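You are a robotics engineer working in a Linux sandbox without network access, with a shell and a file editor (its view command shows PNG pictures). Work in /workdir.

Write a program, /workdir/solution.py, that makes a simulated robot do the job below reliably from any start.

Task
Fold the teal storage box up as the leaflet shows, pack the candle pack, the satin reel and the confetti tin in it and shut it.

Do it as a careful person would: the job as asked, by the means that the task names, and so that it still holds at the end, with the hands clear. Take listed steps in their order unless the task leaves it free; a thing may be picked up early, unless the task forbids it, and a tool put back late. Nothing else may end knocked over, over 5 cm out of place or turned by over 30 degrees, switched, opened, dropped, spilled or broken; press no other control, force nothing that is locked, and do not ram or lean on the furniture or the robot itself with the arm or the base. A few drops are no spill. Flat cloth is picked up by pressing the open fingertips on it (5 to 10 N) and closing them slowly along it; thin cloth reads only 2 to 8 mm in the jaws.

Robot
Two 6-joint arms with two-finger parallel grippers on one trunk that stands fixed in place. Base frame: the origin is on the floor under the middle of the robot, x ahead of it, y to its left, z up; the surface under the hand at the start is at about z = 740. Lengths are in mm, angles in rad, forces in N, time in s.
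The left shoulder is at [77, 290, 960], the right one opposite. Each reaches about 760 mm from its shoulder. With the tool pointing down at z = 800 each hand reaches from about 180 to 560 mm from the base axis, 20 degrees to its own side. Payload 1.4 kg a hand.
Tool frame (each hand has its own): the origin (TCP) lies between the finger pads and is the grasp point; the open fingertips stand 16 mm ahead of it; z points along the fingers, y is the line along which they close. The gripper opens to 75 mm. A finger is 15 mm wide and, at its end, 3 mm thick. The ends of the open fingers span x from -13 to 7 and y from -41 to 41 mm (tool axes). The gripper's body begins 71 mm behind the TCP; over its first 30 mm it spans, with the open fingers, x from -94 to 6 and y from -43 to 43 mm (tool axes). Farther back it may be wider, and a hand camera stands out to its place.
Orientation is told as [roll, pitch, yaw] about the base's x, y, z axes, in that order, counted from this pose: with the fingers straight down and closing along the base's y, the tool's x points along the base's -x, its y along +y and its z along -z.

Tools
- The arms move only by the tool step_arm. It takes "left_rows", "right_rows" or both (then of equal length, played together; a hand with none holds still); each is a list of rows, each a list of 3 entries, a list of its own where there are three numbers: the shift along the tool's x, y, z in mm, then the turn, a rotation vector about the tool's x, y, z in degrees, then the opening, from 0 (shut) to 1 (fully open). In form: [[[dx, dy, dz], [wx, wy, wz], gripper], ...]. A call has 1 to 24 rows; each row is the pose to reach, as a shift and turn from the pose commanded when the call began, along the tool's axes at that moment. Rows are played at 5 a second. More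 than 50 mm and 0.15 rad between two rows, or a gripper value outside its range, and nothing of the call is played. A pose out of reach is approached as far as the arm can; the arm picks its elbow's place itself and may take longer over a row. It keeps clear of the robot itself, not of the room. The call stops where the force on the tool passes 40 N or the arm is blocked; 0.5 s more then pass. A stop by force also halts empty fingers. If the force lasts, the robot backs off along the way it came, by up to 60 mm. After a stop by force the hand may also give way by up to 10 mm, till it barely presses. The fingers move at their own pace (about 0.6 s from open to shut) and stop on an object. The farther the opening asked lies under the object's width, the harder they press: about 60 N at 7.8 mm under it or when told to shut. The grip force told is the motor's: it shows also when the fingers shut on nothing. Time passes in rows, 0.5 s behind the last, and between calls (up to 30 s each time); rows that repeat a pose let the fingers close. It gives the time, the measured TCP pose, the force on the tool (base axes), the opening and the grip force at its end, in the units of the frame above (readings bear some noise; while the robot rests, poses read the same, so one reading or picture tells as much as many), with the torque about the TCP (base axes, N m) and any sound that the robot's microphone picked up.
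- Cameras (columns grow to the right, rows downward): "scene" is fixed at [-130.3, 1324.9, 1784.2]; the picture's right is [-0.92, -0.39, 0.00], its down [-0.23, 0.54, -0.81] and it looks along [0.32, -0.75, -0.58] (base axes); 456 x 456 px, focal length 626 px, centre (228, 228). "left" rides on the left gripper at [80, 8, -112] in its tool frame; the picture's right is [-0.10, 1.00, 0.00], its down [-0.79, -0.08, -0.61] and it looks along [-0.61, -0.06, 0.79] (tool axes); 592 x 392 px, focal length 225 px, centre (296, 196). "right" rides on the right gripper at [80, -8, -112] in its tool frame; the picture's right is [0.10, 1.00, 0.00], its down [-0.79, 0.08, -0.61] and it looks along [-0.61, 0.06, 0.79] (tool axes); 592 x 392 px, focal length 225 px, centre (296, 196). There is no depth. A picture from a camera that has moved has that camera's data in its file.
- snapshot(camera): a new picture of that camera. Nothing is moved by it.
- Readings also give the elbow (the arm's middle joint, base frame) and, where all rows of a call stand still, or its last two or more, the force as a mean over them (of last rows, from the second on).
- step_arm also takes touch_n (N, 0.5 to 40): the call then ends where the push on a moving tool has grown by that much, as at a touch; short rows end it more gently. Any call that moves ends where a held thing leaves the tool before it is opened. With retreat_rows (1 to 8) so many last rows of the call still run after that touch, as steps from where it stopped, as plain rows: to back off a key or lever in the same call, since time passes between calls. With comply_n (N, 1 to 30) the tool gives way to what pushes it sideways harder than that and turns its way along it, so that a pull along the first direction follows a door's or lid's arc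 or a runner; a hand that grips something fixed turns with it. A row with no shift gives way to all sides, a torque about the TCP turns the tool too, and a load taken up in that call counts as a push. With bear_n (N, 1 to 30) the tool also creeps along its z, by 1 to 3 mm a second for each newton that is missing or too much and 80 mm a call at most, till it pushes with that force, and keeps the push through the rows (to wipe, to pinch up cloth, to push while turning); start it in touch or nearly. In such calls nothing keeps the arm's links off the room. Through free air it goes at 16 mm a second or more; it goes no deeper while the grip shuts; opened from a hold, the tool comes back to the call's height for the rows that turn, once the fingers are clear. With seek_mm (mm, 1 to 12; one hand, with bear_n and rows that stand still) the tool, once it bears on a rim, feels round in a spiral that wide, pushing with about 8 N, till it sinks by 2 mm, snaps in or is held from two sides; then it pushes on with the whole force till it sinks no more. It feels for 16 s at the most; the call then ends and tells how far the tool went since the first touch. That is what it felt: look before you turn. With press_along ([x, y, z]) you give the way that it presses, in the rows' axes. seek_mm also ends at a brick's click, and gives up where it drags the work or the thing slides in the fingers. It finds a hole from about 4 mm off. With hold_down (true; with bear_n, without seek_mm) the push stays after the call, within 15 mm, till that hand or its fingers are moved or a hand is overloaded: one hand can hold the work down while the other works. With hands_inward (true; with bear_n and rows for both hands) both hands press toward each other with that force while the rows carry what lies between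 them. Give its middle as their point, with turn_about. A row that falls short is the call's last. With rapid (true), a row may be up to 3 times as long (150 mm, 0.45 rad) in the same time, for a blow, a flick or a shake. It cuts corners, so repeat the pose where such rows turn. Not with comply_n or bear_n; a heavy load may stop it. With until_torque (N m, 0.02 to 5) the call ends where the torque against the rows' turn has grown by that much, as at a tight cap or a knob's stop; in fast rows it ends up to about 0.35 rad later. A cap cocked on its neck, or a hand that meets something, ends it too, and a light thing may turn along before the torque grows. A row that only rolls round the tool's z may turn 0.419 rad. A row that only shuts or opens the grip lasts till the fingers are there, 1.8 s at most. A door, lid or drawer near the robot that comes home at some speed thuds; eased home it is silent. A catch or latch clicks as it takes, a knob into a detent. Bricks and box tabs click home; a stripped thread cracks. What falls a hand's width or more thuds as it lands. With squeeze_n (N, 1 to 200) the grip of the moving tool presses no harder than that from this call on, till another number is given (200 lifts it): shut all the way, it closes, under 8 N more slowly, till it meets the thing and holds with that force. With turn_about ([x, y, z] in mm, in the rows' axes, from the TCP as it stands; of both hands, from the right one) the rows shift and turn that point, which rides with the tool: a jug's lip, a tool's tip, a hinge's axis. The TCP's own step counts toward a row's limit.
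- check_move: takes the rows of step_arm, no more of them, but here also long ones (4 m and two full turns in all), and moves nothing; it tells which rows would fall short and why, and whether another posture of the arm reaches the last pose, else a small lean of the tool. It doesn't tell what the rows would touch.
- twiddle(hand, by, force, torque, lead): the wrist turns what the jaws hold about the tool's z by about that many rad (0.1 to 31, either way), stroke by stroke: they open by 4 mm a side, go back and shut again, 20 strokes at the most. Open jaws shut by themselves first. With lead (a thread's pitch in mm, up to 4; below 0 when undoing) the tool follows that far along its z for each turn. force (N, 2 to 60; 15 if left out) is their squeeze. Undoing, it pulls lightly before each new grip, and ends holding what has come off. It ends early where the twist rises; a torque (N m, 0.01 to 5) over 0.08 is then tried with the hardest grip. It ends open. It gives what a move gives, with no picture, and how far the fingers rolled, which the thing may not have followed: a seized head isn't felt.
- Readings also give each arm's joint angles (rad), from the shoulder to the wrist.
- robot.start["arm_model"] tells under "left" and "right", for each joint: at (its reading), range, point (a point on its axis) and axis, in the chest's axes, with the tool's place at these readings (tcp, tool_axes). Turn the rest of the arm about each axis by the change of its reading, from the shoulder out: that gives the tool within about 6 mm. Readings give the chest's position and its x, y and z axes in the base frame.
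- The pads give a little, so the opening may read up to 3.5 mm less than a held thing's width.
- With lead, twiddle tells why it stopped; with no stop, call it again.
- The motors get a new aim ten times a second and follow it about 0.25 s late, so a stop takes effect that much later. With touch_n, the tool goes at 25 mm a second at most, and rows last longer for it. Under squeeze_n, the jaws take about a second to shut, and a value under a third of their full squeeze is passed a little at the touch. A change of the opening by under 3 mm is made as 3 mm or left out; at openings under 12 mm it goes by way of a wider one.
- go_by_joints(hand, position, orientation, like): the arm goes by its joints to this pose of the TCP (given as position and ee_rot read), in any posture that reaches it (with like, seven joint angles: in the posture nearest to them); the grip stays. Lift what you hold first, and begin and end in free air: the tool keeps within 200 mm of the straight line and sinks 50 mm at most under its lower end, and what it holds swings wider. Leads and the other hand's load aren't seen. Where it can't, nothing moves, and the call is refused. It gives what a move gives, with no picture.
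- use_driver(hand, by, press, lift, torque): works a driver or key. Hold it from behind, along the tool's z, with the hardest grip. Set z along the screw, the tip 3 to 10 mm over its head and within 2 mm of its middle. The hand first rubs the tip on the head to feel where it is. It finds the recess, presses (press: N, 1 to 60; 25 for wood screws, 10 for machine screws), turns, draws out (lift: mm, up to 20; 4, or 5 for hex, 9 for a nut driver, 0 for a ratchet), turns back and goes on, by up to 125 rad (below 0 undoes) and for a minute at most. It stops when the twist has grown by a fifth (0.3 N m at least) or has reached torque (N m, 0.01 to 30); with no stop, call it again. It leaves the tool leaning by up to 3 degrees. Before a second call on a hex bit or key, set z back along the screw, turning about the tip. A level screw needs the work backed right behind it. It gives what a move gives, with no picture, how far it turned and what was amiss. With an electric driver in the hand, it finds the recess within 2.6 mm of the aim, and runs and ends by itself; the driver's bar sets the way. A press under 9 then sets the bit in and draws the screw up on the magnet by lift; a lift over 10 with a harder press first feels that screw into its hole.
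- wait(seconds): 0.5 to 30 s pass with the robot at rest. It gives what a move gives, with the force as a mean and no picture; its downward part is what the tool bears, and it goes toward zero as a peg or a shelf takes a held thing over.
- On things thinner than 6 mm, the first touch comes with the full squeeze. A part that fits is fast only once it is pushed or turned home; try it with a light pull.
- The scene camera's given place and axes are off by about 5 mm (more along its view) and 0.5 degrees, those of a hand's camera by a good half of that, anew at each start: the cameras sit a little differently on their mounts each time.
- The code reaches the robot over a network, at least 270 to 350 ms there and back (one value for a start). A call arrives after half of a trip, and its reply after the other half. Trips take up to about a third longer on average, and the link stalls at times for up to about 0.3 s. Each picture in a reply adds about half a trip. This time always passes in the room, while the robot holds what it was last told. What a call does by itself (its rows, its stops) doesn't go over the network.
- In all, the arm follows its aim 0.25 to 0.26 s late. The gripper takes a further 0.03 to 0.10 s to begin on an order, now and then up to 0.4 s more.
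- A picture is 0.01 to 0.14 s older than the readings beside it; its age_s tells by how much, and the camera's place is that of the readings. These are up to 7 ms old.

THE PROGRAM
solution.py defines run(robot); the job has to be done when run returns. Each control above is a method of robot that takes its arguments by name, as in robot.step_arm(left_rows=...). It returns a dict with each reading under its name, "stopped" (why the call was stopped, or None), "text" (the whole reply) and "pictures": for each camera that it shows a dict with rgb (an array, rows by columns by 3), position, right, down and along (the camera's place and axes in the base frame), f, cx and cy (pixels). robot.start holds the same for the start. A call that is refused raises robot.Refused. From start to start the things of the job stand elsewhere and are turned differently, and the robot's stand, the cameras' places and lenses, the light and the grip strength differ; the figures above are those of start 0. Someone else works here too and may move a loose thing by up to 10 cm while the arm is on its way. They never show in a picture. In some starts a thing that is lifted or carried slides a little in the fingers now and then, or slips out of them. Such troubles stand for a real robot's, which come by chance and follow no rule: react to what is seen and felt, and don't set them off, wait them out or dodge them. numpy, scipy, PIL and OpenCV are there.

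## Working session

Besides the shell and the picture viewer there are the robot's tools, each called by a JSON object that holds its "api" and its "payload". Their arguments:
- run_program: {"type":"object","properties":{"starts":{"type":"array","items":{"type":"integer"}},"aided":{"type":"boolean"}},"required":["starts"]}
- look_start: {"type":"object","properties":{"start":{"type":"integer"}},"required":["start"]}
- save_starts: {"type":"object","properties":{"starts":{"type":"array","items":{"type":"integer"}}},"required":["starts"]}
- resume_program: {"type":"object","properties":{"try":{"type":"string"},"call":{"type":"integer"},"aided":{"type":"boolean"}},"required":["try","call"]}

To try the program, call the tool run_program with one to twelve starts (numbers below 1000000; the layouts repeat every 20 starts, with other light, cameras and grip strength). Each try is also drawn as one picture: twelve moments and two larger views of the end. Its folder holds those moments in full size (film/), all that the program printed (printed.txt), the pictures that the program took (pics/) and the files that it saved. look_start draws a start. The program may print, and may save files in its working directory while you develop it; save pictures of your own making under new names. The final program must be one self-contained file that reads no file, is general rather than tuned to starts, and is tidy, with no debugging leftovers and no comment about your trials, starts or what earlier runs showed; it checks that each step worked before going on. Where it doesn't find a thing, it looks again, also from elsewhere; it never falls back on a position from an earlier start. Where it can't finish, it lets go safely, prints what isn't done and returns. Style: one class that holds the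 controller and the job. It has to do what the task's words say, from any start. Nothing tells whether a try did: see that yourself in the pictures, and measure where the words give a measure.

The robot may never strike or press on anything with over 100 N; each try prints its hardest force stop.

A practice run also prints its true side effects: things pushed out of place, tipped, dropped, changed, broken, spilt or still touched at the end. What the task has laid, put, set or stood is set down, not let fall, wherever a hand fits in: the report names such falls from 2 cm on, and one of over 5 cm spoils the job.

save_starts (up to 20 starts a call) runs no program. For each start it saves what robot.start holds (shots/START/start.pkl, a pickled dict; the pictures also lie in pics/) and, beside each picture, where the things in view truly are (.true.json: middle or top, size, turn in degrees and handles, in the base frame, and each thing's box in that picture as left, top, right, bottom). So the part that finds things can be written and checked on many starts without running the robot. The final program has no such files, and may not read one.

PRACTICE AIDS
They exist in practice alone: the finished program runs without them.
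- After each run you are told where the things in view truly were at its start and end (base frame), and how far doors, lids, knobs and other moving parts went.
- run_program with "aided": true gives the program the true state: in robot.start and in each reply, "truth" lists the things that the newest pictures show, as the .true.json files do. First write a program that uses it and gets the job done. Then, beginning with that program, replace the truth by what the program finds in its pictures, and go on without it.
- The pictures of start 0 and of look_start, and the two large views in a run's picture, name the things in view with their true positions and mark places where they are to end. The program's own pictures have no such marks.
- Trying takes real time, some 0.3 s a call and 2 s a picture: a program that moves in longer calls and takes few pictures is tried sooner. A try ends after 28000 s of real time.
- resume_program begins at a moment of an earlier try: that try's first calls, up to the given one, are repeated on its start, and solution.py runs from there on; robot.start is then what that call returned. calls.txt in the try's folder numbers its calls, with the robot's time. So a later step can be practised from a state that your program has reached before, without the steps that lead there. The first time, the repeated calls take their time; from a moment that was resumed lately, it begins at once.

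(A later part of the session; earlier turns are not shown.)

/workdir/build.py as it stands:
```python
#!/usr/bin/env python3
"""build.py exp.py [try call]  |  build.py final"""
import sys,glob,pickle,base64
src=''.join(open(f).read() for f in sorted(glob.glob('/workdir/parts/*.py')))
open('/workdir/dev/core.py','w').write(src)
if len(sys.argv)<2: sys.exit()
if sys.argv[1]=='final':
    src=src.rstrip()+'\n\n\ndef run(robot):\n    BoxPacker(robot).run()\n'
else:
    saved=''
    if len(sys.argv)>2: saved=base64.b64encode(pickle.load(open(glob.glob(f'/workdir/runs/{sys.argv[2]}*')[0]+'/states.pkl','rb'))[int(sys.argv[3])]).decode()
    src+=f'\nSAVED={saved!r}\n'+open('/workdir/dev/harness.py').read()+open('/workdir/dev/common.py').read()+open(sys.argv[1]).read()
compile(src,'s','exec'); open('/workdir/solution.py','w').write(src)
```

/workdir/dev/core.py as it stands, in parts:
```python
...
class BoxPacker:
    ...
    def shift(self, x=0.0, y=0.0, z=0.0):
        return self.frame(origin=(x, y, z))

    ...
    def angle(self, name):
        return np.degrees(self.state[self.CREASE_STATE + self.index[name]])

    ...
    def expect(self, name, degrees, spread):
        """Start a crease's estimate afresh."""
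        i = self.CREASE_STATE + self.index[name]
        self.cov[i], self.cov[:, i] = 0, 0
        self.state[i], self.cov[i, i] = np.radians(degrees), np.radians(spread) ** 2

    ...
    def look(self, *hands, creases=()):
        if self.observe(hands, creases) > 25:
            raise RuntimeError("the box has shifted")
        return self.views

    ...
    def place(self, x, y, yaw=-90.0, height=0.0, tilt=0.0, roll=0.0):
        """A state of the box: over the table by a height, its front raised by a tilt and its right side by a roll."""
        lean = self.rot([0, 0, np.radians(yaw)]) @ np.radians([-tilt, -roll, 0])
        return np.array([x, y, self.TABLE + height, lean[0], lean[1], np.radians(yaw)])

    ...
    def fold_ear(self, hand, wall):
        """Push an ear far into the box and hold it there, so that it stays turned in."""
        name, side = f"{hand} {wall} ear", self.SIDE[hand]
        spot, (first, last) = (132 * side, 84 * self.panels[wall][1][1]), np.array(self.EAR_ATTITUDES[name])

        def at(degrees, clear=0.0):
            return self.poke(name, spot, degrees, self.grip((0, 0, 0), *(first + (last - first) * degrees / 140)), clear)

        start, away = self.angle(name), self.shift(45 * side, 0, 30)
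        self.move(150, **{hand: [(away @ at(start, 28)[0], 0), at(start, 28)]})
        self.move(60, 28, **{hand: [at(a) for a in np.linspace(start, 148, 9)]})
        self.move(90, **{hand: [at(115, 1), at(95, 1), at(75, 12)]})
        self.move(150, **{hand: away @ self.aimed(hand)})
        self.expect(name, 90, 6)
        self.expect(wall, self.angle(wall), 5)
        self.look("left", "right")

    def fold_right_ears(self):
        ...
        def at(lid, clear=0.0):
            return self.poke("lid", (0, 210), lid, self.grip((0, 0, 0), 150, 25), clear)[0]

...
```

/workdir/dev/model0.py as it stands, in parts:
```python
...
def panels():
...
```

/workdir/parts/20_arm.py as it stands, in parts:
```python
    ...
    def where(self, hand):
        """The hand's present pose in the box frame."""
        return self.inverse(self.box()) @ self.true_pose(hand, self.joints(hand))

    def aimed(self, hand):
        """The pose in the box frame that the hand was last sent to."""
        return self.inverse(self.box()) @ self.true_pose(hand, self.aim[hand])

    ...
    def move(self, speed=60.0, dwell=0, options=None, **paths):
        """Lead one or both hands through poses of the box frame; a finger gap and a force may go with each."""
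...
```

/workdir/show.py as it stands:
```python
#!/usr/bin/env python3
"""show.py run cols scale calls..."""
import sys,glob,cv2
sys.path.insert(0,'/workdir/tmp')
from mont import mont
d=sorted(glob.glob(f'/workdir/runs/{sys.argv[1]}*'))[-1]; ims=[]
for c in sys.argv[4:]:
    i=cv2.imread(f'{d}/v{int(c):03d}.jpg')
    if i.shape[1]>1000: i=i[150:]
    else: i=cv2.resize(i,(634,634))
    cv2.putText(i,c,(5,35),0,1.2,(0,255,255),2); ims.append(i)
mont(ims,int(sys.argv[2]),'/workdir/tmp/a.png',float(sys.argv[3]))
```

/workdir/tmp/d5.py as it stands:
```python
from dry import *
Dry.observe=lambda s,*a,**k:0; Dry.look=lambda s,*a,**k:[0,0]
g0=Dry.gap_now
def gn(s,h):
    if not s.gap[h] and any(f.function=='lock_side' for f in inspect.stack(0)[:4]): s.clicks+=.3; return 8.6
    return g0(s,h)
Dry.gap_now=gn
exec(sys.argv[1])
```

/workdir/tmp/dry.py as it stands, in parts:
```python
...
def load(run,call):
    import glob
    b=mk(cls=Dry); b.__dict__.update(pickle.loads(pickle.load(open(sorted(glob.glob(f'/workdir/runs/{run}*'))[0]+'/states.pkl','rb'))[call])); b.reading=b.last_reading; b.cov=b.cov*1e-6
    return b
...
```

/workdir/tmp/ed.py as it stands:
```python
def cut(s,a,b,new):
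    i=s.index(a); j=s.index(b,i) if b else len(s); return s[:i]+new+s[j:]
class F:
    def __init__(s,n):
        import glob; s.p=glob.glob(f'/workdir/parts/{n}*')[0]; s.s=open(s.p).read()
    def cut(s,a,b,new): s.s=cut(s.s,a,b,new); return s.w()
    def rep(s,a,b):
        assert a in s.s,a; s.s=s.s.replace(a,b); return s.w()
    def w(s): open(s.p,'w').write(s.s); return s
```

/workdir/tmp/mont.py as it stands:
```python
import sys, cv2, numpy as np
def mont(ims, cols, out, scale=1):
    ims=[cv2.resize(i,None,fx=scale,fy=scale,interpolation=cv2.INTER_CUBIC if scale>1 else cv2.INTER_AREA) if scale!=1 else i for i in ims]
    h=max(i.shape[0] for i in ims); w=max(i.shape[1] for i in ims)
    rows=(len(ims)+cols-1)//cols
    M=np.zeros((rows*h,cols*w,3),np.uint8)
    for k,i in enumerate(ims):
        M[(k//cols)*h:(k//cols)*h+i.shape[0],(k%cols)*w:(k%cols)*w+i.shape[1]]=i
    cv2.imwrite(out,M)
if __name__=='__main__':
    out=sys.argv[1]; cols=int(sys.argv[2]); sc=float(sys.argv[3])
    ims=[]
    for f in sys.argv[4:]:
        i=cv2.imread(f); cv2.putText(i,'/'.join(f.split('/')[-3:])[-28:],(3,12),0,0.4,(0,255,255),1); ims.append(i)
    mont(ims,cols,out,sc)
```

View /workdir/tmp/a.png

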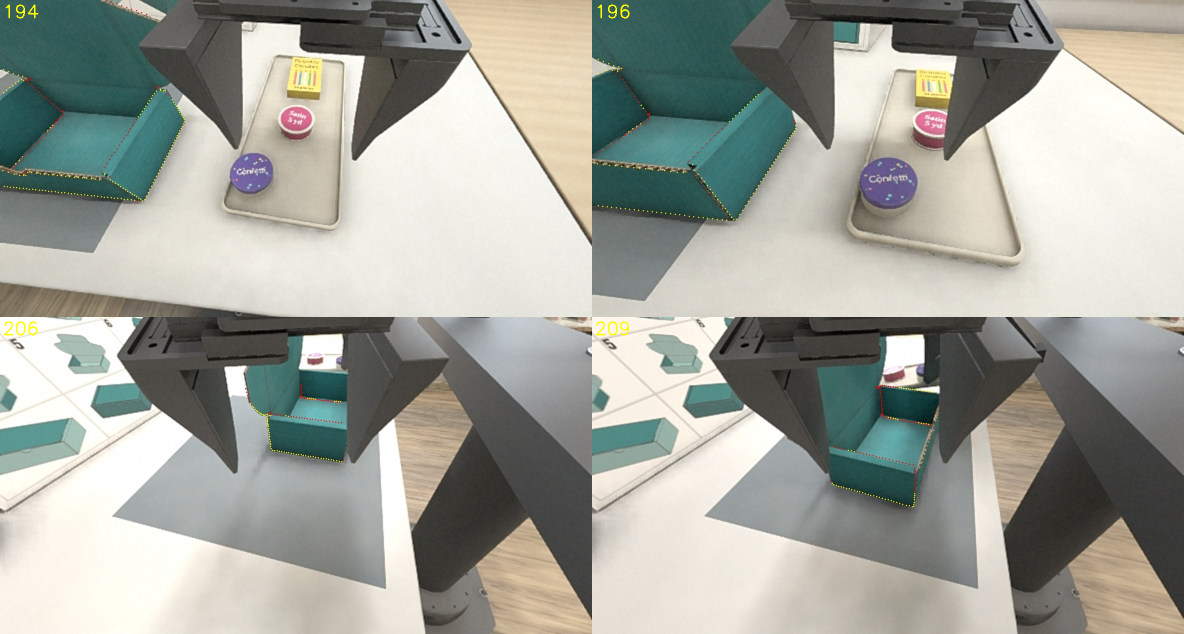

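```bash
cd /workdir; sed -n '/STEP raise the back/,/STEP fold the right/p' runs/092_start11/log.txt | cut -c1-140; python3 - <<'EOF'
import pickle,glob,numpy as np
np.set_printoptions(precision=0,suppress=True)
V=pickle.load(open('/workdir/runs/092_start11/views.pkl','rb'))
for t in V[1]['truth']:
    if t['name'] in('confetti tin','satin reel','candle pack','parts tray'): print(t['name'],t.get('size'),t['centre'])
S=pickle.load(open('/workdir/runs/092_start11/states.pkl','rb'))
from scipy.spatial.transform import Rotation as R
for c in range(58,79):
    r=pickle.loads(S[c])['last_reading']; A=R.from_euler('xyz',r['right_ee_rot']).as_matrix()@np.diag([-1,1,-1.]); p=np.array(r['right_position'])
    print(c,p,'back100',p+A@[0,0,-100],'wrist',p+A@[-44,0,-200],p+A@[-44,0,-260],'cam',p+A@[80,-8,-112])
EOF
grep -h "jaws r" runs/092_*/log.txt runs/084_*/log.txt | grep -oE "g[45][0-9.]+" | sort | uniq -c
```

```text
[49] STEP raise the back wall
[50]   take_front l -45,-92,74 off 0,-0,0 g43.9
[51] take_front LOOK l144/201 m2  box 397,148 y-60 (-4-4+1 y-0) F=67(T69)
[52]   take_front l -48,-70,31 off -3,-1,-2 g2.4
[53] jaws l -48,-70,31 off -3,-1,-2 g2.4
[54]   reshape l -82,-28,35 off 4,1,1 g2.4
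[56] hold_front LOOK l143/197 r231/354 m2  box 390,156 y-90 (-4-5+1 y-0) F=87
[57]   reshape l -65,-82,126 off -1,-1,-1 g2.4
[59] raise_back LOOK l135/189 r177/271 m5  box 368,162 y-99 (-3-5-0 y-1) F=49(T47)
[60]   raise_back r 170,97,5 off 1,2,4 g44.4
[61] raise_back LOOK r43/67 m28  box 368,162 y-99 (-3-5-0 y-1) F=48
[62]   raise_back r 125,76,18 off 1,-3,-1 g2.0
[63] jaws r 125,76,18 off 1,-3,-1 g2.0
[65] raise_back LOOK l108/170 r20/37 m6  box 360,163 y-100 (-2-4-0 y-1) F=49(T53) B=34(T32)
[66]   reshape l -43,-71,30 off 1,-5,-3 g2.4 | r 118,76,43 off 1,-5,-3 g2.0
[68] raise_back LOOK l118/171 r89/111 m5  box 369,160 y-96 (-2-3-0 y-0) F=52 B=87
[69]   reshape l -46,-73,34 off -5,-4,-8 g2.6 | r 113,52,34 off -3,-5,-0 g2.0
[72]   reshape l -49,-49,-50 off 3,2,8 g2.4 | r 118,64,20 off -1,5,8 g2.0
[74] raise_back LOOK l129/183 r88/126 m3  box 390,162 y-88 (-3-5+1 y-1) F=72 B=82 Lt=0(T5)
[75]   let_go r 164,62,53 off -1,-0,-3 g40.1
[76]   reshape l -45,-58,22 off 2,5,2 g2.4
[77]   home r 276,-15,129 off 0,-2,-1 g75.0
[79] raise_back LOOK l140/200 r196/312 m1  box 389,159 y-91 (-3-3+1 y-0) F=84 B=77 Lt=0
[79] STEP fold the right ears in
candle pack [50.0, 80.0, 18.0] [542.0, -170.0, 753.0]
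satin reel [48.0, 48.0, 20.0] [447.0, -164.0, 754.0]
confetti tin [48.0, 48.0, 20.0] [367.0, -159.0, 754.0]
parts tray [130.0, 280.0, 11.0] [462.0, -165.0, 745.0]
58 [ 363. -144.  885.] back100 [ 355. -182.  977.] wrist [ 356. -181. 1087.] [ 352. -204. 1142.] cam [ 346. -260.  957.]
59 [ 363. -144.  885.] back100 [ 355. -182.  977.] wrist [ 356. -181. 1087.] [ 352. -204. 1142.] cam [ 346. -260.  957.]
60 [434. -29. 795.] back100 [ 452. -126.  812.] wrist [ 511. -214.  841.] [ 522. -272.  851.] cam [ 381. -156.  786.]
61 [434. -29. 795.] back100 [ 452. -126.  812.] wrist [ 511. -214.  841.] [ 522. -272.  851.] cam [ 381. -156.  786.]
62 [428.  19. 816.] back100 [445. -78. 831.] wrist [ 504. -167.  858.] [ 515. -225.  867.] cam [ 374. -108.  806.]
63 [428.  19. 816.] back100 [445. -78. 831.] wrist [ 504. -167.  858.] [ 515. -225.  867.] cam [ 374. -108.  806.]
64 [428.  19. 816.] back100 [445. -78. 831.] wrist [ 504. -167.  858.] [ 515. -225.  867.] cam [ 374. -108.  806.]
65 [428.  19. 816.] back100 [445. -78. 831.] wrist [ 504. -167.  858.] [ 515. -225.  867.] cam [ 374. -108.  806.]
66 [419.  20. 843.] back100 [419. -71. 883.] wrist [ 435. -147.  960.] [ 435. -202.  984.] cam [ 397. -113.  817.]
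67 [419.  20. 843.] back100 [419. -71. 883.] wrist [ 435. -147.  960.] [ 435. -202.  984.] cam [ 397. -113.  817.]
68 [419.  20. 843.] back100 [419. -71. 883.] wrist [ 435. -147.  960.] [ 435. -202.  984.] cam [ 397. -113.  817.]
69 [410.  29. 839.] back100 [387. -63. 869.] wrist [ 339. -139.  933.] [ 325. -194.  951.] cam [ 433. -105.  817.]
70 [410.  29. 838.] back100 [386. -63. 869.] wrist [ 339. -138.  932.] [ 324. -194.  951.] cam [ 432. -105.  817.]
71 [410.  29. 838.] back100 [386. -63. 869.] wrist [ 339. -138.  932.] [ 324. -194.  951.] cam [ 432. -105.  817.]
72 [445.  37. 833.] back100 [445. -46. 890.] wrist [ 450. -103.  983.] [ 450. -153. 1017.] cam [ 444. -101.  830.]
73 [445.  37. 833.] back100 [445. -46. 890.] wrist [ 450. -103.  983.] [ 450. -153. 1017.] cam [ 444. -101.  830.]
74 [445.  37. 833.] back100 [445. -46. 890.] wrist [ 450. -103.  983.] [ 450. -153. 1017.] cam [ 444. -101.  830.]
75 [446.  -1. 854.] back100 [446. -83. 911.] wrist [ 452. -141. 1004.] [ 452. -190. 1038.] cam [ 444. -139.  852.]
76 [446.  -1. 854.] back100 [446. -84. 911.] wrist [ 451. -141. 1004.] [ 452. -190. 1038.] cam [ 444. -139.  852.]
77 [ 359. -126.  882.] back100 [ 352. -164.  974.] wrist [ 353. -162. 1084.] [ 349. -185. 1139.] cam [ 342. -242.  954.]
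78 [ 359. -126.  882.] back100 [ 352. -164.  974.] wrist [ 353. -162. 1084.] [ 349. -185. 1139.] cam [ 342. -242.  954.]
      2 g46.2
      4 g46.3
      3 g46.4
      4 g46.5
      6 g46.6
      2 g46.7
      5 g46.8
      2 g46.9
      1 g47.0
      4 g48.6
      2 g48.7
      5 g48.8
      2 g48.9
      1 g49.0
      1 g50.0
```

```bash
cd /workdir/tmp; python3 d5.py "b=dry(395,150,-90,F=68); b.raise_back()" 2>&1 | cut -c1-160 | tail -14; cat > e.py <<'EOF'
from ed import F
F('60').rep('self.place(370, 160, -100, 88, 8)','self.place(370, 165, -100, 104, 8)').rep('self.place(375, 160, -95, 80, 14)','self.place(375, 160, -95, 85, 14)')
EOF
python3 e.py; ../build.py; echo; python3 d5.py "b=dry(395,150,-90,F=68); b.raise_back()" 2>&1| cut -c1-160 | tail -14; cd ..;  sed -n '/STEP fold the right/,$p' runs/092_start16/log.txt | grep -v creep | cut -c1-150 | head -60
```

```text
reshape:move(60, 1, **{hand: [(self l j3 26@6 pl 108 tb 155 pan -1 tuck/fing@6 arm 99
reshape:move(60, 1, **{hand: [(self r j5 32@0 pl 113 tb 43 pan -1 Ri/body@5 arm 174
pause:play({hand: [(self.aim[hand l j3 26@0 pl 109 tb 161 pan -1 tuck/fing@0 arm 99
pause:play({hand: [(self.aim[hand r j4 33@0 pl 113 tb 43 pan -1 Ri/body@0 arm 175
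reshape:move(60, 1, **{hand: [(self l j3 13@6 pl 65 tb 41 pan -1 tuck/body@0 arm 99
reshape:move(60, 1, **{hand: [(self r j4 39@0 pl 129 tb 43 pan -1 Ri/body@0 arm 172

reshape:move(60, 1, **{hand: [(self l j6 17@0 pl 110 tb 159 pan 6 F/fing@2 arm 99
reshape:move(60, 1, **{hand: [(self l j3 26@6 pl 109 tb 159 pan -1 tuck/fing@6 arm 99
reshape:move(60, 1, **{hand: [(self r j5 32@0 pl 113 tb 43 pan -1 Ri/body@6 arm 174
pause:play({hand: [(self.aim[hand l j3 26@0 pl 109 tb 161 pan -1 tuck/fing@0 arm 99
pause:play({hand: [(self.aim[hand r j4 33@0 pl 113 tb 43 pan -1 Ri/body@0 arm 175
reshape:move(60, 1, **{hand: [(self l j3 13@6 pl 65 tb 41 pan -1 tuck/body@0 arm 99
reshape:move(60, 1, **{hand: [(self r j4 39@0 pl 129 tb 43 pan -1 Ri/body@0 arm 172
[78] STEP fold the right ears in
[79]   reshape l -46,-59,33 off 0,4,-0 g2.2
[81] hold_front LOOK l144/213 r147/289 m2  box 389,159 y-90 (+1-2+1 y-1) F=87 B=77(T78)
[82]   fold_ear r 135,-92,28 off 3,-3,1 g0.0
[84]   fold_ear r 55,-39,31 off -2,-7,1 g0.0
[85]   fold_ear r 119,-22,27 off 1,-0,-4 g0.0
[86]   fold_ear r 161,-21,59 off -1,1,-2 g0.0
[88] fold_ear LOOK l136/224 r218/359 m2  box 389,159 y-90 (+1-2+1 y+0) B=77 Rfe=90(T93)
[89]   fold_ear r 133,99,24 off 1,4,4 g0.0
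[91]   fold_ear r 72,63,47 off 15,25,13 g0.0
[92]   fold_ear r 118,25,32 off 0,-3,-4 g0.0
[93]   fold_ear r 160,28,65 off -3,0,-1 g0.0
[95] fold_ear LOOK l25/172 r69/283 m9  box 390,159 y-90 (-6+7-0 y+2) F=86(T89) B=80 Rfe=90(T93) Rbe=94(T61)
[95] STEP fold the left ears in
[96]   hold_ears r 91,-10,76 off 0,-0,1 g44.5
[98] hold_ears LOOK l25/167 r94/325 m7  box 389,160 y-90 (-4+5-0 y+2) F=86(T89) Rfe=90(T93) Rbe=94(T61)
[99]   hold_ears r 90,33,31 off -1,-2,-1 g2.0
[100]   hold_ears r 95,11,17 off 4,-1,-6 g36.0
[102] hold_ears LOOK l50/155 r86/248 m8  box 389,160 y-90 (+5+4+1 y+1) F=86 B=78(T80) Rfe=90(T93) Rbe=94(T61)
[103]   hold_ears r 96,10,18 off 5,-2,-5 g22.0
[104]   hold_ears r 94,10,20 off 3,-2,-3 g2.5
[105] jaws r 94,10,20 off 3,-2,-3 g2.5
[111] draw_ear_down LOOK l51/155 r89/183 m5  box 389,161 y-90 (+4+2+1 y+1) F=86(T88) B=77(T79) Rfe=90(T95) Rbe=93(T61)
[113] draw_ear_down LOOK l52/156 r93/186 m5  box 389,161 y-90 (+4+3+1 y+1) F=86(T88) B=77(T79) Rfe=90(T95) Rbe=93(T61)
[115] draw_ear_down LOOK l57/158 r95/186 m5  box 389,161 y-90 (+4+3+1 y+1) F=86(T88) B=77(T79) Rfe=90(T95) Rbe=93(T61)
[117] draw_ear_down LOOK l63/158 r96/186 m5  box 389,161 y-90 (+4+3+1 y+1) F=86(T88) B=77(T79) Rfe=90(T95) Rbe=93(T61)
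[118]   hold_ears r 92,10,19 off 1,-2,-4 g22.2
[119]   hold_ears r 92,10,20 off 1,-2,-3 g2.5
[120] jaws r 92,10,20 off 1,-2,-3 g2.8
[127] draw_ear_down LOOK l62/154 r84/169 m5  box 389,161 y-90 (+4+3-0 y+2) F=86(T88) B=77(T78) Rfe=90(T94) Rbe=93(T61)
[129] draw_ear_down LOOK l59/157 r83/166 m5  box 389,161 y-90 (+4+3-0 y+2) F=86(T88) B=77(T78) Rfe=90(T94) Rbe=93(T61)
[131] draw_ear_down LOOK l67/158 r86/167 m4  box 389,161 y-90 (+4+3-0 y+2) F=86(T88) B=77(T78) Rfe=90(T94) Rbe=93(T61)
[133] draw_ear_down LOOK l71/157 r86/167 m4  box 389,161 y-90 (+4+3-0 y+2) F=86(T88) B=77(T78) Rfe=90(T94) Rbe=93(T61)
[134]   hold_ears r 94,8,15 off 3,-4,-8 g22.2
[135]   hold_ears r 94,10,17 off 3,-2,-6 g2.5
[136] jaws r 94,10,17 off 3,-2,-6 g2.5
[142] draw_ear_down LOOK l68/156 r90/176 m4  box 390,162 y-90 (+3+2-0 y+2) F=86(T88) B=77(T78) Rfe=90(T95) Rbe=93(T61)
[144] draw_ear_down LOOK l72/158 r91/176 m4  box 390,162 y-90 (+3+2-0 y+2) F=86(T88) B=77(T78) Rfe=90(T95) Rbe=93(T61)
[146] draw_ear_down LOOK l68/158 r90/176 m4  box 390,162 y-90 (+3+2-0 y+2) F=86(T88) B=77(T78) Rfe=90(T95) Rbe=93(T61)
[148] draw_ear_down LOOK l71/158 r91/175 m5  box 390,162 y-90 (+3+2-0 y+2) F=86(T88) B=77(T78) Rfe=90(T95) Rbe=93(T61)
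[149]   hold_ears r 93,9,16 off 2,-3,-7 g22.0
[150]   hold_ears r 93,10,18 off 2,-2,-5 g2.5
[151] jaws r 93,10,18 off 2,-2,-5 g2.5
[157] draw_ear_down LOOK l69/156 r95/176 m4  box 390,162 y-90 (+3+2-0 y+2) F=86(T88) B=77(T78) Rfe=90(T95) Rbe=93(T61)
[159] draw_ear_down LOOK l72/155 r95/176 m4  box 390,162 y-90 (+3+2-0 y+2) F=86(T88) B=77(T78) Rfe=90(T95) Rbe=93(T61)
[161] draw_ear_down LOOK l71/155 r97/176 m4  box 390,162 y-90 (+3+2-0 y+2) F=86(T88) B=77(T78) Rfe=90(T95) Rbe=93(T61)
[163] draw_ear_down LOOK l73/155 r92/175 m4  box 390,162 y-90 (+3+2-0 y+2) F=86(T88) B=77(T78) Rfe=90(T95) Rbe=93(T61)
[164]   hold_ears r 92,12,17 off 1,-0,-6 g22.0
[165]   hold_ears r 90,13,20 off -1,1,-3 g2.5
[166] jaws r 90,13,20 off -1,1,-3 g2.5
[173] draw_ear_down LOOK l56/154 r86/162 m4  box 390,162 y-90 (+2+2-0 y+2) F=86(T88) B=78 Rfe=90(T94) Rbe=93(T61)
[175] draw_ear_down LOOK l60/156 r86/162 m4  box 390,162 y-90 (+2+2-0 y+2) F=86(T88) Rfe=90(T94) Rbe=93(T61)
[177] draw_ear_down LOOK l65/156 r85/162 m4  box 390,162 y-90 (+2+2-0 y+2) F=86(T88) Rfe=90(T94) Rbe=93(T61)
[179] draw_ear_down LOOK l64/155 r88/162 m4  box 390,162 y-90 (+2+2-0 y+2) F=86(T88) Rfe=90(T94) Rbe=93(T61)
[180]   hold_ears r 95,9,14 off 4,-3,-9 g22.2
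[181]   hold_ears r 94,10,16 off 3,-2,-7 g2.5
[182] jaws r 94,10,16 off 3,-2,-7 g2.5
[190] draw_ear_down LOOK l65/154 r85/158 m3  box 390,162 y-90 (+2+2-0 y+2) F=86(T88) Rfe=90(T95) Rbe=93(T61)
[192] draw_ear_down LOOK l67/154 r87/159 m3  box 390,162 y-90 (+2+2-0 y+2) F=86(T88) Rfe=90(T94) Rbe=93(T61)
[194] draw_ear_down LOOK l66/154 r84/159 m3  box 390,162 y-90 (+2+2-0 y+2) F=86(T88) Rfe=90(T94) Rbe=93(T61)
```

```bash
cd /workdir; for d in runs/084_* runs/092_*; do echo "$(basename $d) $(sed -n '/STEP fold the right/,/STEP fold the left/p' $d/log.txt | grep -A5 -m1 'fold_ear LOOK' | sed -n '1p;3p;6p' | sed -E 's/LOOK.*\(.[0-9]+.[0-9]+.[0-9]+ y.[0-9]\)//; s/ +fold_ear//; s/ Rfe=[0-9]+(\(T[0-9]+\))?//; s/ F=[0-9]+(\(T[0-9]+\))?//' | tr '\n' ' ') $(grep -E 'fold_ear LOOK' $d/log.txt | sed -n 4p | grep -oE 'L[bf]e=[^ ]*' | tr '\n' ' ')"; done; ./show.py 092_start16 2 0.5 94 95
```

```text
084_start2 [90]  [93] r 60,45,38 off 4,7,4 g0.0 [97]  B=68 Rbe=92(T88)  Lfe=90(T97) 
084_start3 [79]  [82] r 64,51,39 off 7,13,5 g0.0 [86]  B=70 Rbe=94(T81)  Lfe=92 
084_start4 [94]  [97] r 67,54,41 off 10,15,6 g0.0 [101]  Rbe=93(T74)  Lfe=90(T96) 
084_start5 [112]  [115] r 60,46,39 off 3,8,5 g0.0 [119]  B=69 Rbe=91(T88)  Lfe=90(T95) 
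084_start6 [80]  [83] r 60,47,39 off 4,9,5 g0.0 [87]  B=67 Rbe=91(T87)  Lfe=90(T97) Lbe=93 
084_start7 [106]  [107] r 136,100,21 off 4,5,-0 g0.0 [109] r 63,49,34 off 7,11,0 g0.0  Lfe=90(T94) 
084_start8 [90]  [93] r 61,46,38 off 5,8,4 g0.0 [97]  B=68 Rbe=92(T87)  Lfe=90(T94) 
084_start9 [81]  [84] r 59,45,38 off 3,6,3 g0.0 [88]  B=63 Rbe=85(T93)  Lfe=94 
092_start10 [100]  [103] r 63,55,46 off 6,17,12 g0.0 [107]  B=71 Rbe=90(T78)  Lfe=91(T95) Lbe=91(T94) 
092_start11 [89]  [92] r 65,51,38 off 9,14,4 g0.0 [96]  Rbe=96(T76)  Lfe=91 Lbe=90(T94) 
092_start12 [80]  B=76 [83] r 65,51,39 off 9,13,5 g0.0 [87]  B=70 Rbe=84(T81)  Lfe=92(T96) 
092_start13 [81]  [84] r 63,47,39 off 6,9,5 g0.0 [88]  B=67 Rbe=92(T87)  Lfe=90(T94) 
092_start14 [81]  [84] r 64,53,41 off 8,14,6 g0.0 [88]  B=72 Rbe=91(T78)  Lfe=90(T92) Lbe=91(T94) 
092_start15 [90]  [93] r 58,46,39 off 2,9,5 g0.0 [97]  B=67 Rbe=94(T91)  Lfe=90 Lbe=90(T93) 
092_start16 [88]  B=77 [91] r 72,63,47 off 15,25,13 g0.0 [95]  B=80 Rbe=94(T61)  
092_start17 [112]  [115] r 59,47,40 off 2,9,6 g0.0 [119]  B=65 Rbe=94(T89)  Lfe=91 
092_start18 [81]  [84] r 63,50,41 off 7,12,7 g0.0 [88]  B=73 Rbe=100(T81)  Lfe=91(T94) 
092_start19 [90]  [93] r 62,49,39 off 6,11,5 g0.0 [97]  B=70 Rbe=98(T83)  Lfe=92 Lbe=90(T92) 
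```

View /workdir/tmp/a.png

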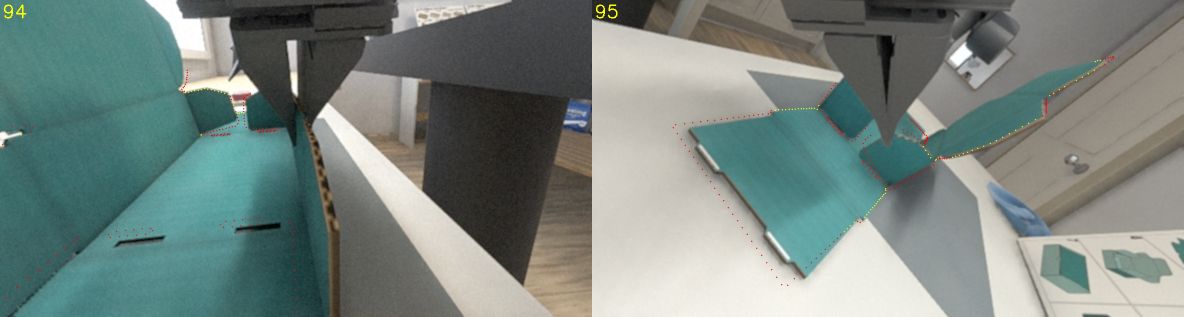

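```bash
cd /workdir/tmp; cat > e.py <<'EOF'
from ed import F
F('70').rep('''        self.move(60, 28, **{hand: [at(a) for a in np.linspace(start, 148, 9)]})
''','''        self.move(60, 2, **{hand: [at(a) for a in np.linspace(start, 148, 9)]})
        for _ in range(4):
            short = max(side * (self.where(hand) - at(148)[0])[0, 3] - 1.5, 0)
            self.move(30, 3, **{hand: (self.shift(-side * min(short, 10)) @ self.aimed(hand), 0, self.push[hand])})
''').rep('''        self.expect(wall, self.angle(wall), 5)
        self.look("left", "right")
''','''        self.expect(wall, self.angle(wall), 5)
        self.look("left", "right", creases=[name])
''')
EOF
python3 e.py; cd ..; ./B "d.fold_ear('right','back'); d.go(first='left ears',last='left ears',tries=1)" 092_start16 88; sed -n '/STEP shut/,$p' runs/092_start13/log.txt | sed -E 's/ [LR](be|fe|i|o|t)=[0-9]+(\(T[0-9]+\))?//g' | cut -c1-170 | grep -v "withdraw\|let_go\|home"; for d in runs/092_*; do grep -E "press_lid" $d/log.txt | sed -n '3p;5p' | sed -E 's/ [LR](be|fe|i|o|t)=[0-9]+(\(T[0-9]+\))?//g' | tr '\n' ' '; echo; done;  ./show.py 092_start13 2 0.5 318 319
```

```text
[310] STEP shut the lid
[311]   press_lid r -1,-27,118 off -1,-0,0 g0.0
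[313] press_lid LOOK l107/122 r91/123 m6  box 400,47 y-89 (+2+1-0 y-0)
[315]   press_lid r 2,-38,61 off 2,-1,-3 g0.0
[316]   press_lid r 2,-39,101 off 2,-1,-4 g0.0
[319] press_lid LOOK l77/115 r164/201 m0  box 399,48 y-89 (+3+0-0 y-0) lid=87? tuck=89?
[319] FAIL the lid is not down ['press_lid']
[327] attempt LOOK l78/117 r164/203 m1  box 400,47 y-89 (+2+1-0 y-0)
[328]   press_lid r 1,-36,101 off 1,-0,0 g0.0
[330] press_lid LOOK l78/116 r181/225 m6  box 399,47 y-88 (+3+1-0 y-1) lid=86(T91)
[332]   press_lid r 7,-44,60 off 7,-6,-3 g0.0
[333]   press_lid r 0,-41,99 off 0,-3,-5 g0.0
[336] press_lid LOOK l77/116 r162/201 m3  box 400,48 y-89 (+2+0-0 y-0) lid=87?
[336] FAIL the lid is not down ['press_lid']
[336] end 622.5 cpu 32
[341]   press_lid r 2,-38,62 off 2,-1,-1 g0.0 [345] press_lid LOOK l88/126 r141/185 m3  box 403,50 y-89 (+1-3-0 y-0) lid=88? tuck=89? 

[319]   press_lid r 2,-38,62 off 2,-1,-1 g0.0 [323] press_lid LOOK l92/130 r149/184 m4  box 400,50 y-88 (+2+4-0 y+0) lid=88? tuck=89? 
[315]   press_lid r 2,-38,61 off 2,-1,-3 g0.0 [319] press_lid LOOK l77/115 r164/201 m0  box 399,48 y-89 (+3+0-0 y-0) lid=87? tuck=89? 
[311]   press_lid r 0,-37,62 off 0,-0,-2 g0.0 [315] press_lid LOOK l70/130 r163/199 m4  box 398,50 y-89 (+2-1-0 y-1) lid=88? tuck=89? 
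[327]   press_lid r 2,-37,62 off 2,0,-1 g0.0 [331] press_lid LOOK l83/121 r124/187 m11  box 406,49 y-88 (-9-3-0 y-1) lid=88? tuck=89? 

[337]   press_lid r 3,-38,61 off 3,-1,-2 g0.0 [341] press_lid LOOK l92/125 r124/172 m2  box 404,50 y-89 (-2-0-0 y+0) lid=89? tuck=89? 
[312]   press_lid r 1,-39,62 off 1,-2,-1 g0.0 [316] press_lid LOOK l86/123 r167/208 m3  box 403,51 y-88 (+6+1-0 y+0) lid=88? tuck=89? 
[335]   press_lid r 2,-37,62 off 2,-0,-2 g0.0 [339] press_lid LOOK l86/135 r148/187 m2  box 404,48 y-89 (+5-1-0 y-0) lid=88? tuck=89? 
```

{"api": "resume_program", "payload": {"try": "092_start16", "call": 88, "aided": true}}

```text
start 16: the program ran to its end; ended at 274 s after 62 calls; force stops 0; side effects: box right front ear is still touched; box right back ear is still touched; picture: runs/093_start16/film.png
truly, at the start (base frame, mm): teal storage box middle [405.0, 121.0, 741.0], turned -109.0 degrees; candle pack middle [537.0, -197.0, 753.0], turned -89.0 degrees; teal storage box inside top [409.0, 120.0, 743.0], turned -109.0 degrees; satin reel middle [442.0, -194.0, 754.0], turned -102.0 degrees; confetti tin middle [362.0, -192.0, 754.0], turned -82.0 degrees; teal storage box front wall middle [323.0, 149.0, 741.0], turned to 0.0 degrees (shut 90.0, open 0.0); teal storage box right front ear middle [287.0, 39.0, 741.0], turned to -0.0 degrees (shut 90.0, open 0.0); teal storage box left front ear middle [360.0, 257.0, 741.0], turned to -0.0 degrees (shut 90.0, open 0.0); teal storage box right outer wall middle [365.0, 3.0, 741.0], turned to -0.0 degrees (shut 90.0, open 0.0); parts tray middle [457.0, -195.0, 745.0], turned -92.0 degrees; teal storage box right wall top middle [355.0, -29.0, 741.0], turned to 0.0 degrees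 (shut 90.0, open 0.0); teal storage box left outer wall middle [444.0, 239.0, 741.0], turned to -0.0 degrees (shut 90.0, open 0.0); teal storage box right inner wall middle [344.0, -60.0, 741.0], turned to 0.0 degrees (shut 90.0, open 0.0); teal storage box back wall middle [488.0, 93.0, 741.0], turned to -0.0 degrees (shut 90.0, open 0.0); teal storage box left wall top middle [455.0, 271.0, 741.0], turned to 0.0 degrees (shut 90.0, open 0.0); teal storage box right back ear middle [450.0, -15.0, 741.0], turned to 0.0 degrees (shut 90.0, open 0.0)
truly, at the end (base frame, mm): teal storage box middle [385.0, 162.0, 741.0], turned -88.0 degrees; candle pack middle [537.0, -197.0, 753.0], turned -89.0 degrees; teal storage box inside top [389.0, 162.0, 743.0], turned -88.0 degrees; satin reel middle [442.0, -194.0, 754.0], turned -102.0 degrees; teal storage box right front ear middle [356.0, 72.0, 771.0], turned to 92.6 degrees (shut 90.0, open 0.0); teal storage box right back ear middle [421.0, 75.0, 772.0], turned to 92.1 degrees (shut 90.0, open 0.0); teal storage box right outer wall middle [390.0, 38.0, 742.0], turned to 0.0 degrees (shut 90.0, open 0.0); teal storage box left wall top middle [380.0, 320.0, 742.0], turned to 1.1 degrees (shut 90.0, open 0.0); teal storage box left inner wall middle [379.0, 353.0, 744.0], turned to 1.1 degrees (shut 90.0, open 0.0); teal storage box right wall top middle [391.0, 5.0, 742.0], turned to 1.1 degrees (shut 90.0, open 0.0); teal storage box left outer wall middle [381.0, 286.0, 742.0], turned to 0.5 degrees (shut 90.0, open 0.0); teal storage box left front ear middle [350.0, 250.0, 771.0], turned to 91.7 degrees (shut 90.0, open 0.0); teal storage box left back ear middle [415.0, 252.0, 772.0], turned to 93.9 degrees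 (shut 90.0, open 0.0); teal storage box front wall middle [328.0, 160.0, 772.0], turned to 88.6 degrees (shut 90.0, open 0.0); teal storage box back wall middle [443.0, 164.0, 772.0], turned to 87.6 degrees (shut 90.0, open 0.0); teal storage box right inner wall middle [392.0, -29.0, 742.0], turned to 0.5 degrees (shut 90.0, open 0.0)
truly, parts that move: teal storage box front wall turns from 90 (shut) to 0 (open) degrees: 0 at the start, 0 to 123.3 on the way, 88.6 at the end; teal storage box right front ear turns from 90 (shut) to 0 (open) degrees: -0 at the start, -0 to 157.8 on the way, 92.6 at the end; teal storage box left front ear turns from 90 (shut) to 0 (open) degrees: -0 at the start, -0.3 to 155.9 on the way, 91.7 at the end; teal storage box right outer wall turns from 90 (shut) to 0 (open) degrees: -0 at the start, -0 to 0.5 on the way, 0 at the end; teal storage box right wall top turns from 90 (shut) to 0 (open) degrees: 0 at the start, -0.1 to 1.2 on the way, 1.1 at the end; teal storage box left outer wall turns from 90 (shut) to 0 (open) degrees: -0 at the start, -0 to 2.5 on the way, 0.5 at the end; teal storage box right inner wall turns from 90 (shut) to 0 (open) degrees: 0 at the start, -0.1 to 0.5 on the way, 0.5 at the end; teal storage box back wall turns from 90 (shut) to 0 (open) degrees: -0 at the start, -0.1 to 87.7 on the way, 87.6 at the end
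The box is folded, packed and shut.
```

```bash
cd /workdir; ./L 0 | cut -c1-150 | grep -v creep | head -50
```

```text
/workdir/runs/093_start16
[89]   fold_ear r 134,98,23 off 2,3,2 g0.0
[90]   fold_ear r 71,61,45 off 14,23,11 g0.0
[91]   fold_ear r 56,53,39 off 10,15,5 g0.0
[92]   fold_ear r 56,53,39 off 10,15,5 g0.0
[93]   fold_ear r 56,53,39 off 9,15,5 g0.0
[94]   fold_ear r 56,53,39 off 9,15,5 g0.0
[95]   fold_ear r 118,27,34 off 0,-1,-3 g0.0
[96]   fold_ear r 165,27,68 off 2,-1,1 g0.0
[98] fold_ear LOOK l51/202 r156/363 m10  box 389,159 y-90 (-3+6-0 y+2) F=87(T89) B=71 Rfe=90(T93) Rbe=95(T82)
[98] STEP fold the left ears in
[99]   hold_ears r 91,-7,75 off 0,3,-0 g44.5
[101] hold_ears LOOK l51/201 r147/364 m6  box 389,160 y-90 (-3+5-0 y+2) F=86(T89) Rfe=92 Rbe=94(T82)
[102]   hold_ears r 91,40,36 off -0,0,1 g2.0
[103]   hold_ears r 92,11,20 off 1,-1,-3 g36.0
[105] hold_ears LOOK l14/134 r137/248 m5  box 389,161 y-90 (-3+3-0 y+2) F=86(T89) B=81(T80) Rbe=95(T82)
[106]   hold_ears r 90,13,23 off -1,1,0 g22.0
[107]   hold_ears r 90,12,23 off -1,-0,0 g2.8
[108] jaws r 90,12,23 off -1,0,0 g2.8
[115] draw_ear_down LOOK l16/132 r159/194 m4  box 389,161 y-90 (-3+3-0 y+1) F=87(T89) B=84 Rbe=94(T92)
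[122] draw_ear_down LOOK l12/129 r148/175 m4  box 389,161 y-90 (-3+3-0 y+2) F=86(T89) B=88 Rbe=94
[123]   hold_ears r 88,9,17 off -0,-1,1 g2.0
[124]   hold_ears r 89,8,15 off 1,-0,-1 g2.0
[125]   let_go l -75,-64,68 off 0,-1,-1 g39.5
[126]   hold_ears l -187,-30,119 off 3,0,-1 g39.5
[128] hold_ears LOOK l91/217 r156/174 m4  box 386,163 y-89 (-0+1-0 y+1) F=89 Rfe=89(T92) Rbe=89(T92)
[129]   fold_left_ears l -210,49,89 off 0,-1,-1 g0.0
[130]   fold_ear l -131,93,21 off 1,-1,-6 g0.0
[131]   fold_ear l -56,36,33 off 1,4,3 g0.0
[132]   fold_ear l -55,36,33 off 1,4,3 g0.0
[133]   fold_ear l -55,36,33 off 1,4,3 g0.0
[134]   fold_ear l -55,36,34 off 1,4,3 g0.0
[135]   fold_ear l -55,36,34 off 2,4,3 g0.0
[136]   fold_ear l -118,21,30 off -1,-1,-1 g0.0
[137]   fold_ear l -163,21,61 off -0,-1,0 g0.0
[139] fold_ear LOOK l170/307 r139/174 m6  box 386,164 y-89 (-1-1-0 y+1) F=90(T89) Rfe=89(T93) Rbe=89(T92) Lbe=90(T94)
[140]   fold_left_ears l -200,-19,89 off 0,1,-1 g0.0
[141]   fold_ear l -131,-89,27 off 1,-1,-2 g0.0
[142]   fold_ear l -57,-40,27 off -0,-10,-1 g0.0
[143]   fold_ear l -57,-40,27 off -0,-10,-1 g0.0
[144]   fold_ear l -57,-40,27 off 0,-10,-1 g0.0
[145]   fold_ear l -57,-40,27 off 0,-10,-1 g0.0
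[146]   fold_ear l -57,-41,27 off 0,-11,-1 g0.0
[147]   fold_ear l -118,-21,29 off 0,-0,0 g0.0
[148]   fold_ear l -162,-21,58 off 1,-1,-1 g0.0
[150] fold_ear LOOK l96/219 r141/173 m6  box 385,163 y-89 (-0-1-0 y+1) F=88 Rfe=89(T93) Rbe=89(T92) Lfe=90 Lbe=90(T94)
[150] FINISHED
[150] end 273.1 cpu 5
```

View /workdir/tmp/a.png

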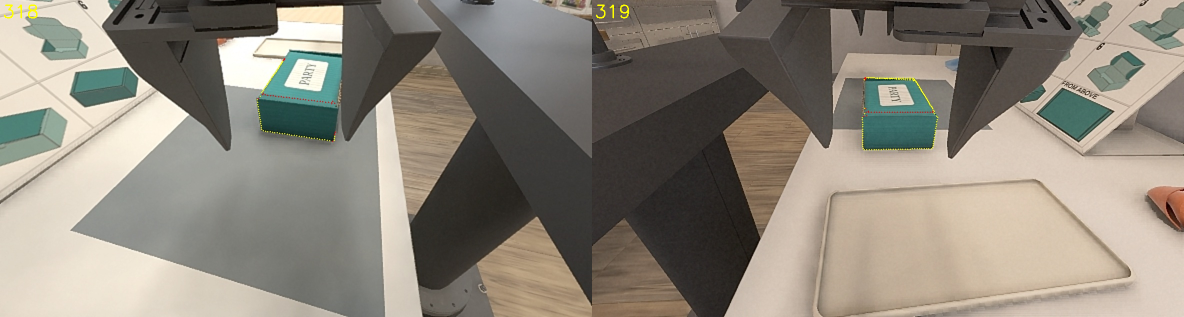

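```bash
cd /workdir/tmp; cat > e.py <<'EOF'
from ed import F
F('70').rep('''        spot, (first, last) = (132 * side, 84 * self.panels[wall][1][1]), np.array(self.EAR_ATTITUDES[name])
''','''        spot, first, last = map(np.array, self.EARS[name])
''')
F('00').cut('    # Attitudes of the hand','    # The coloured part','''    # Where each ear is pushed, and the hand's attitudes (see `grip`) at the start and at the end of that.
    EARS = {
        "right front ear": ((132, -84), (180, 44, 180), (180, 44, 180)),
        "right back ear": ((132, 77), (212, 50, 155), (212, 50, 155)),
        "left front ear": ((-132, -84), (15, 35, 25), (3, 37, 0)),
        "left back ear": ((-132, 84), (85, 57, 10), (90, 53, 68))}
''')
F('85').rep('''        self.move(40, right=[at(90), at(90, 40)])
''','''        bottomed = self.where("right")[2, 3] < 69
        self.move(40, right=[at(90), at(90, 40)])
''').rep('if self.angle("lid") < 87:','if not bottomed or self.angle("lid") < 84:')
EOF
python3 e.py; cd ..; ./B "d.fold_ear('right','back'); d.hold_ears()" 092_start16 88
```

```text
(no output)
```

{"api": "resume_program", "payload": {"try": "092_start16", "call": 88, "aided": true}}

```text
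start 16: the program ran to its end; ended at 226 s after 34 calls; force stops 0; side effects: box right front ear is still touched; box right back ear is still touched; picture: runs/094_start16/film.png
truly, at the start (base frame, mm): teal storage box middle [405.0, 121.0, 741.0], turned -109.0 degrees; candle pack middle [537.0, -197.0, 753.0], turned -89.0 degrees; teal storage box inside top [409.0, 120.0, 743.0], turned -109.0 degrees; satin reel middle [442.0, -194.0, 754.0], turned -102.0 degrees; confetti tin middle [362.0, -192.0, 754.0], turned -82.0 degrees; teal storage box front wall middle [323.0, 149.0, 741.0], turned to 0.0 degrees (shut 90.0, open 0.0); teal storage box right front ear middle [287.0, 39.0, 741.0], turned to -0.0 degrees (shut 90.0, open 0.0); teal storage box left front ear middle [360.0, 257.0, 741.0], turned to -0.0 degrees (shut 90.0, open 0.0); teal storage box right outer wall middle [365.0, 3.0, 741.0], turned to -0.0 degrees (shut 90.0, open 0.0); parts tray middle [457.0, -195.0, 745.0], turned -92.0 degrees; teal storage box right wall top middle [355.0, -29.0, 741.0], turned to 0.0 degrees (shut 90.0, open 0.0); teal storage box left outer wall middle [444.0, 239.0, 741.0], turned to -0.0 degrees (shut 90.0, open 0.0); teal storage box right inner wall middle [344.0, -60.0, 741.0], turned to 0.0 degrees (shut 90.0, open 0.0); teal storage box back wall middle [488.0, 93.0, 741.0], turned to -0.0 degrees (shut 90.0, open 0.0); teal storage box left wall top middle [455.0, 271.0, 741.0], turned to 0.0 degrees (shut 90.0, open 0.0); teal storage box right back ear middle [450.0, -15.0, 741.0], turned to 0.0 degrees (shut 90.0, open 0.0)
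truly, at the end (base frame, mm): teal storage box middle [385.0, 164.0, 741.0], turned -89.0 degrees; candle pack middle [537.0, -197.0, 753.0], turned -89.0 degrees; teal storage box inside top [389.0, 164.0, 743.0], turned -89.0 degrees; satin reel middle [442.0, -194.0, 754.0], turned -102.0 degrees; confetti tin middle [362.0, -192.0, 754.0], turned -81.0 degrees; teal storage box right front ear middle [355.0, 74.0, 771.0], turned to 92.3 degrees (shut 90.0, open 0.0); teal storage box right back ear middle [420.0, 76.0, 772.0], turned to 91.9 degrees (shut 90.0, open 0.0); teal storage box right outer wall middle [388.0, 40.0, 742.0], turned to 0.1 degrees (shut 90.0, open 0.0); teal storage box right wall top middle [389.0, 6.0, 742.0], turned to 1.1 degrees (shut 90.0, open 0.0); teal storage box front wall middle [328.0, 162.0, 772.0], turned to 89.1 degrees (shut 90.0, open 0.0); teal storage box back wall middle [443.0, 165.0, 772.0], turned to 86.6 degrees (shut 90.0, open 0.0); teal storage box right inner wall middle [389.0, -27.0, 743.0], turned to 0.6 degrees (shut 90.0, open 0.0); teal storage box right lid wing middle [451.0, 61.0, 858.0], turned to 0.1 degrees (shut 90.0, open 0.0); teal storage box left lid wing middle [446.0, 270.0, 858.0], turned to 0.1 degrees (shut 90.0, open 0.0); teal storage box left inner wall middle [380.0, 355.0, 744.0], turned to 1.2 degrees (shut 90.0, open 0.0); teal storage box left front ear middle [325.0, 277.0, 771.0], turned to -0.3 degrees (shut 90.0, open 0.0)
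truly, parts that move: teal storage box front wall turns from 90 (shut) to 0 (open) degrees: 0 at the start, 0 to 90.1 on the way, 89.1 at the end; teal storage box right front ear turns from 90 (shut) to 0 (open) degrees: -0 at the start, -0 to 93 on the way, 92.3 at the end; teal storage box left front ear turns from 90 (shut) to 0 (open) degrees: -0 at the start, -0.3 to -0 on the way, -0.3 at the end; teal storage box right outer wall turns from 90 (shut) to 0 (open) degrees: -0 at the start, -0 to 0.5 on the way, 0.1 at the end; teal storage box right wall top turns from 90 (shut) to 0 (open) degrees: 0 at the start, -0.1 to 1.1 on the way, 1.1 at the end; teal storage box left outer wall turns from 90 (shut) to 0 (open) degrees: -0 at the start, -0 to 0.7 on the way, 0.5 at the end; teal storage box right inner wall turns from 90 (shut) to 0 (open) degrees: 0 at the start, -0.1 to 0.6 on the way, 0.6 at the end; teal storage box back wall turns from 90 (shut) to 0 (open) degrees: -0 at the start, -0 to 86.6 on the way, 86.6 at the end
```

```bash
cd /workdir; ./L 0 | cut -c1-150 | grep -v creep | head -20; ./show.py 094 2 0.5 97 98 104 105
```

```text
/workdir/runs/094_start16
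[89]   fold_ear r 136,102,19 off 4,8,5 g0.0
[90]   fold_ear r 66,51,33 off 10,15,5 g0.0
[91]   fold_ear r 61,53,31 off 13,16,4 g0.0
[92]   fold_ear r 57,50,31 off 12,14,3 g0.0
[93]   fold_ear r 57,50,31 off 12,14,3 g0.0
[94]   fold_ear r 57,50,31 off 11,14,3 g0.0
[95]   fold_ear r 119,25,26 off 1,-1,-3 g0.0
[96]   fold_ear r 164,26,61 off 1,-0,1 g0.0
[98] fold_ear LOOK l54/206 r175/374 m10  box 389,159 y-90 (-5+6-0 y+2) F=87(T90) B=68 Rfe=90(T93) Rbe=90(T84)
[99]   hold_ears r 91,-7,75 off 0,3,-0 g44.5
[101] hold_ears LOOK l71/203 r123/311 m7  box 389,160 y-90 (-5+5-0 y+2) F=86(T90) Rfe=93 Rbe=89(T84)
[102]   hold_ears r 91,41,36 off -0,-1,1 g2.0
[103]   hold_ears r 92,12,22 off 1,-0,-1 g36.0
[105] hold_ears LOOK l33/137 r165/208 m5  box 388,161 y-90 (-4+3-0 y+1) F=87(T89) B=80 Rbe=88(T84)
[106]   hold_ears r 92,12,23 off 1,-0,-0 g22.0
[107]   hold_ears r 90,12,24 off -1,0,1 g2.8
[108] jaws r 90,12,24 off -1,0,1 g2.8
[116] draw_ear_down LOOK l19/127 r150/183 m4  box 388,161 y-90 (-3+3-0 y+1) F=87(T89) B=87 Rbe=88(T92)
[117]   hold_ears r 89,10,19 off 0,1,1 g2.0
```

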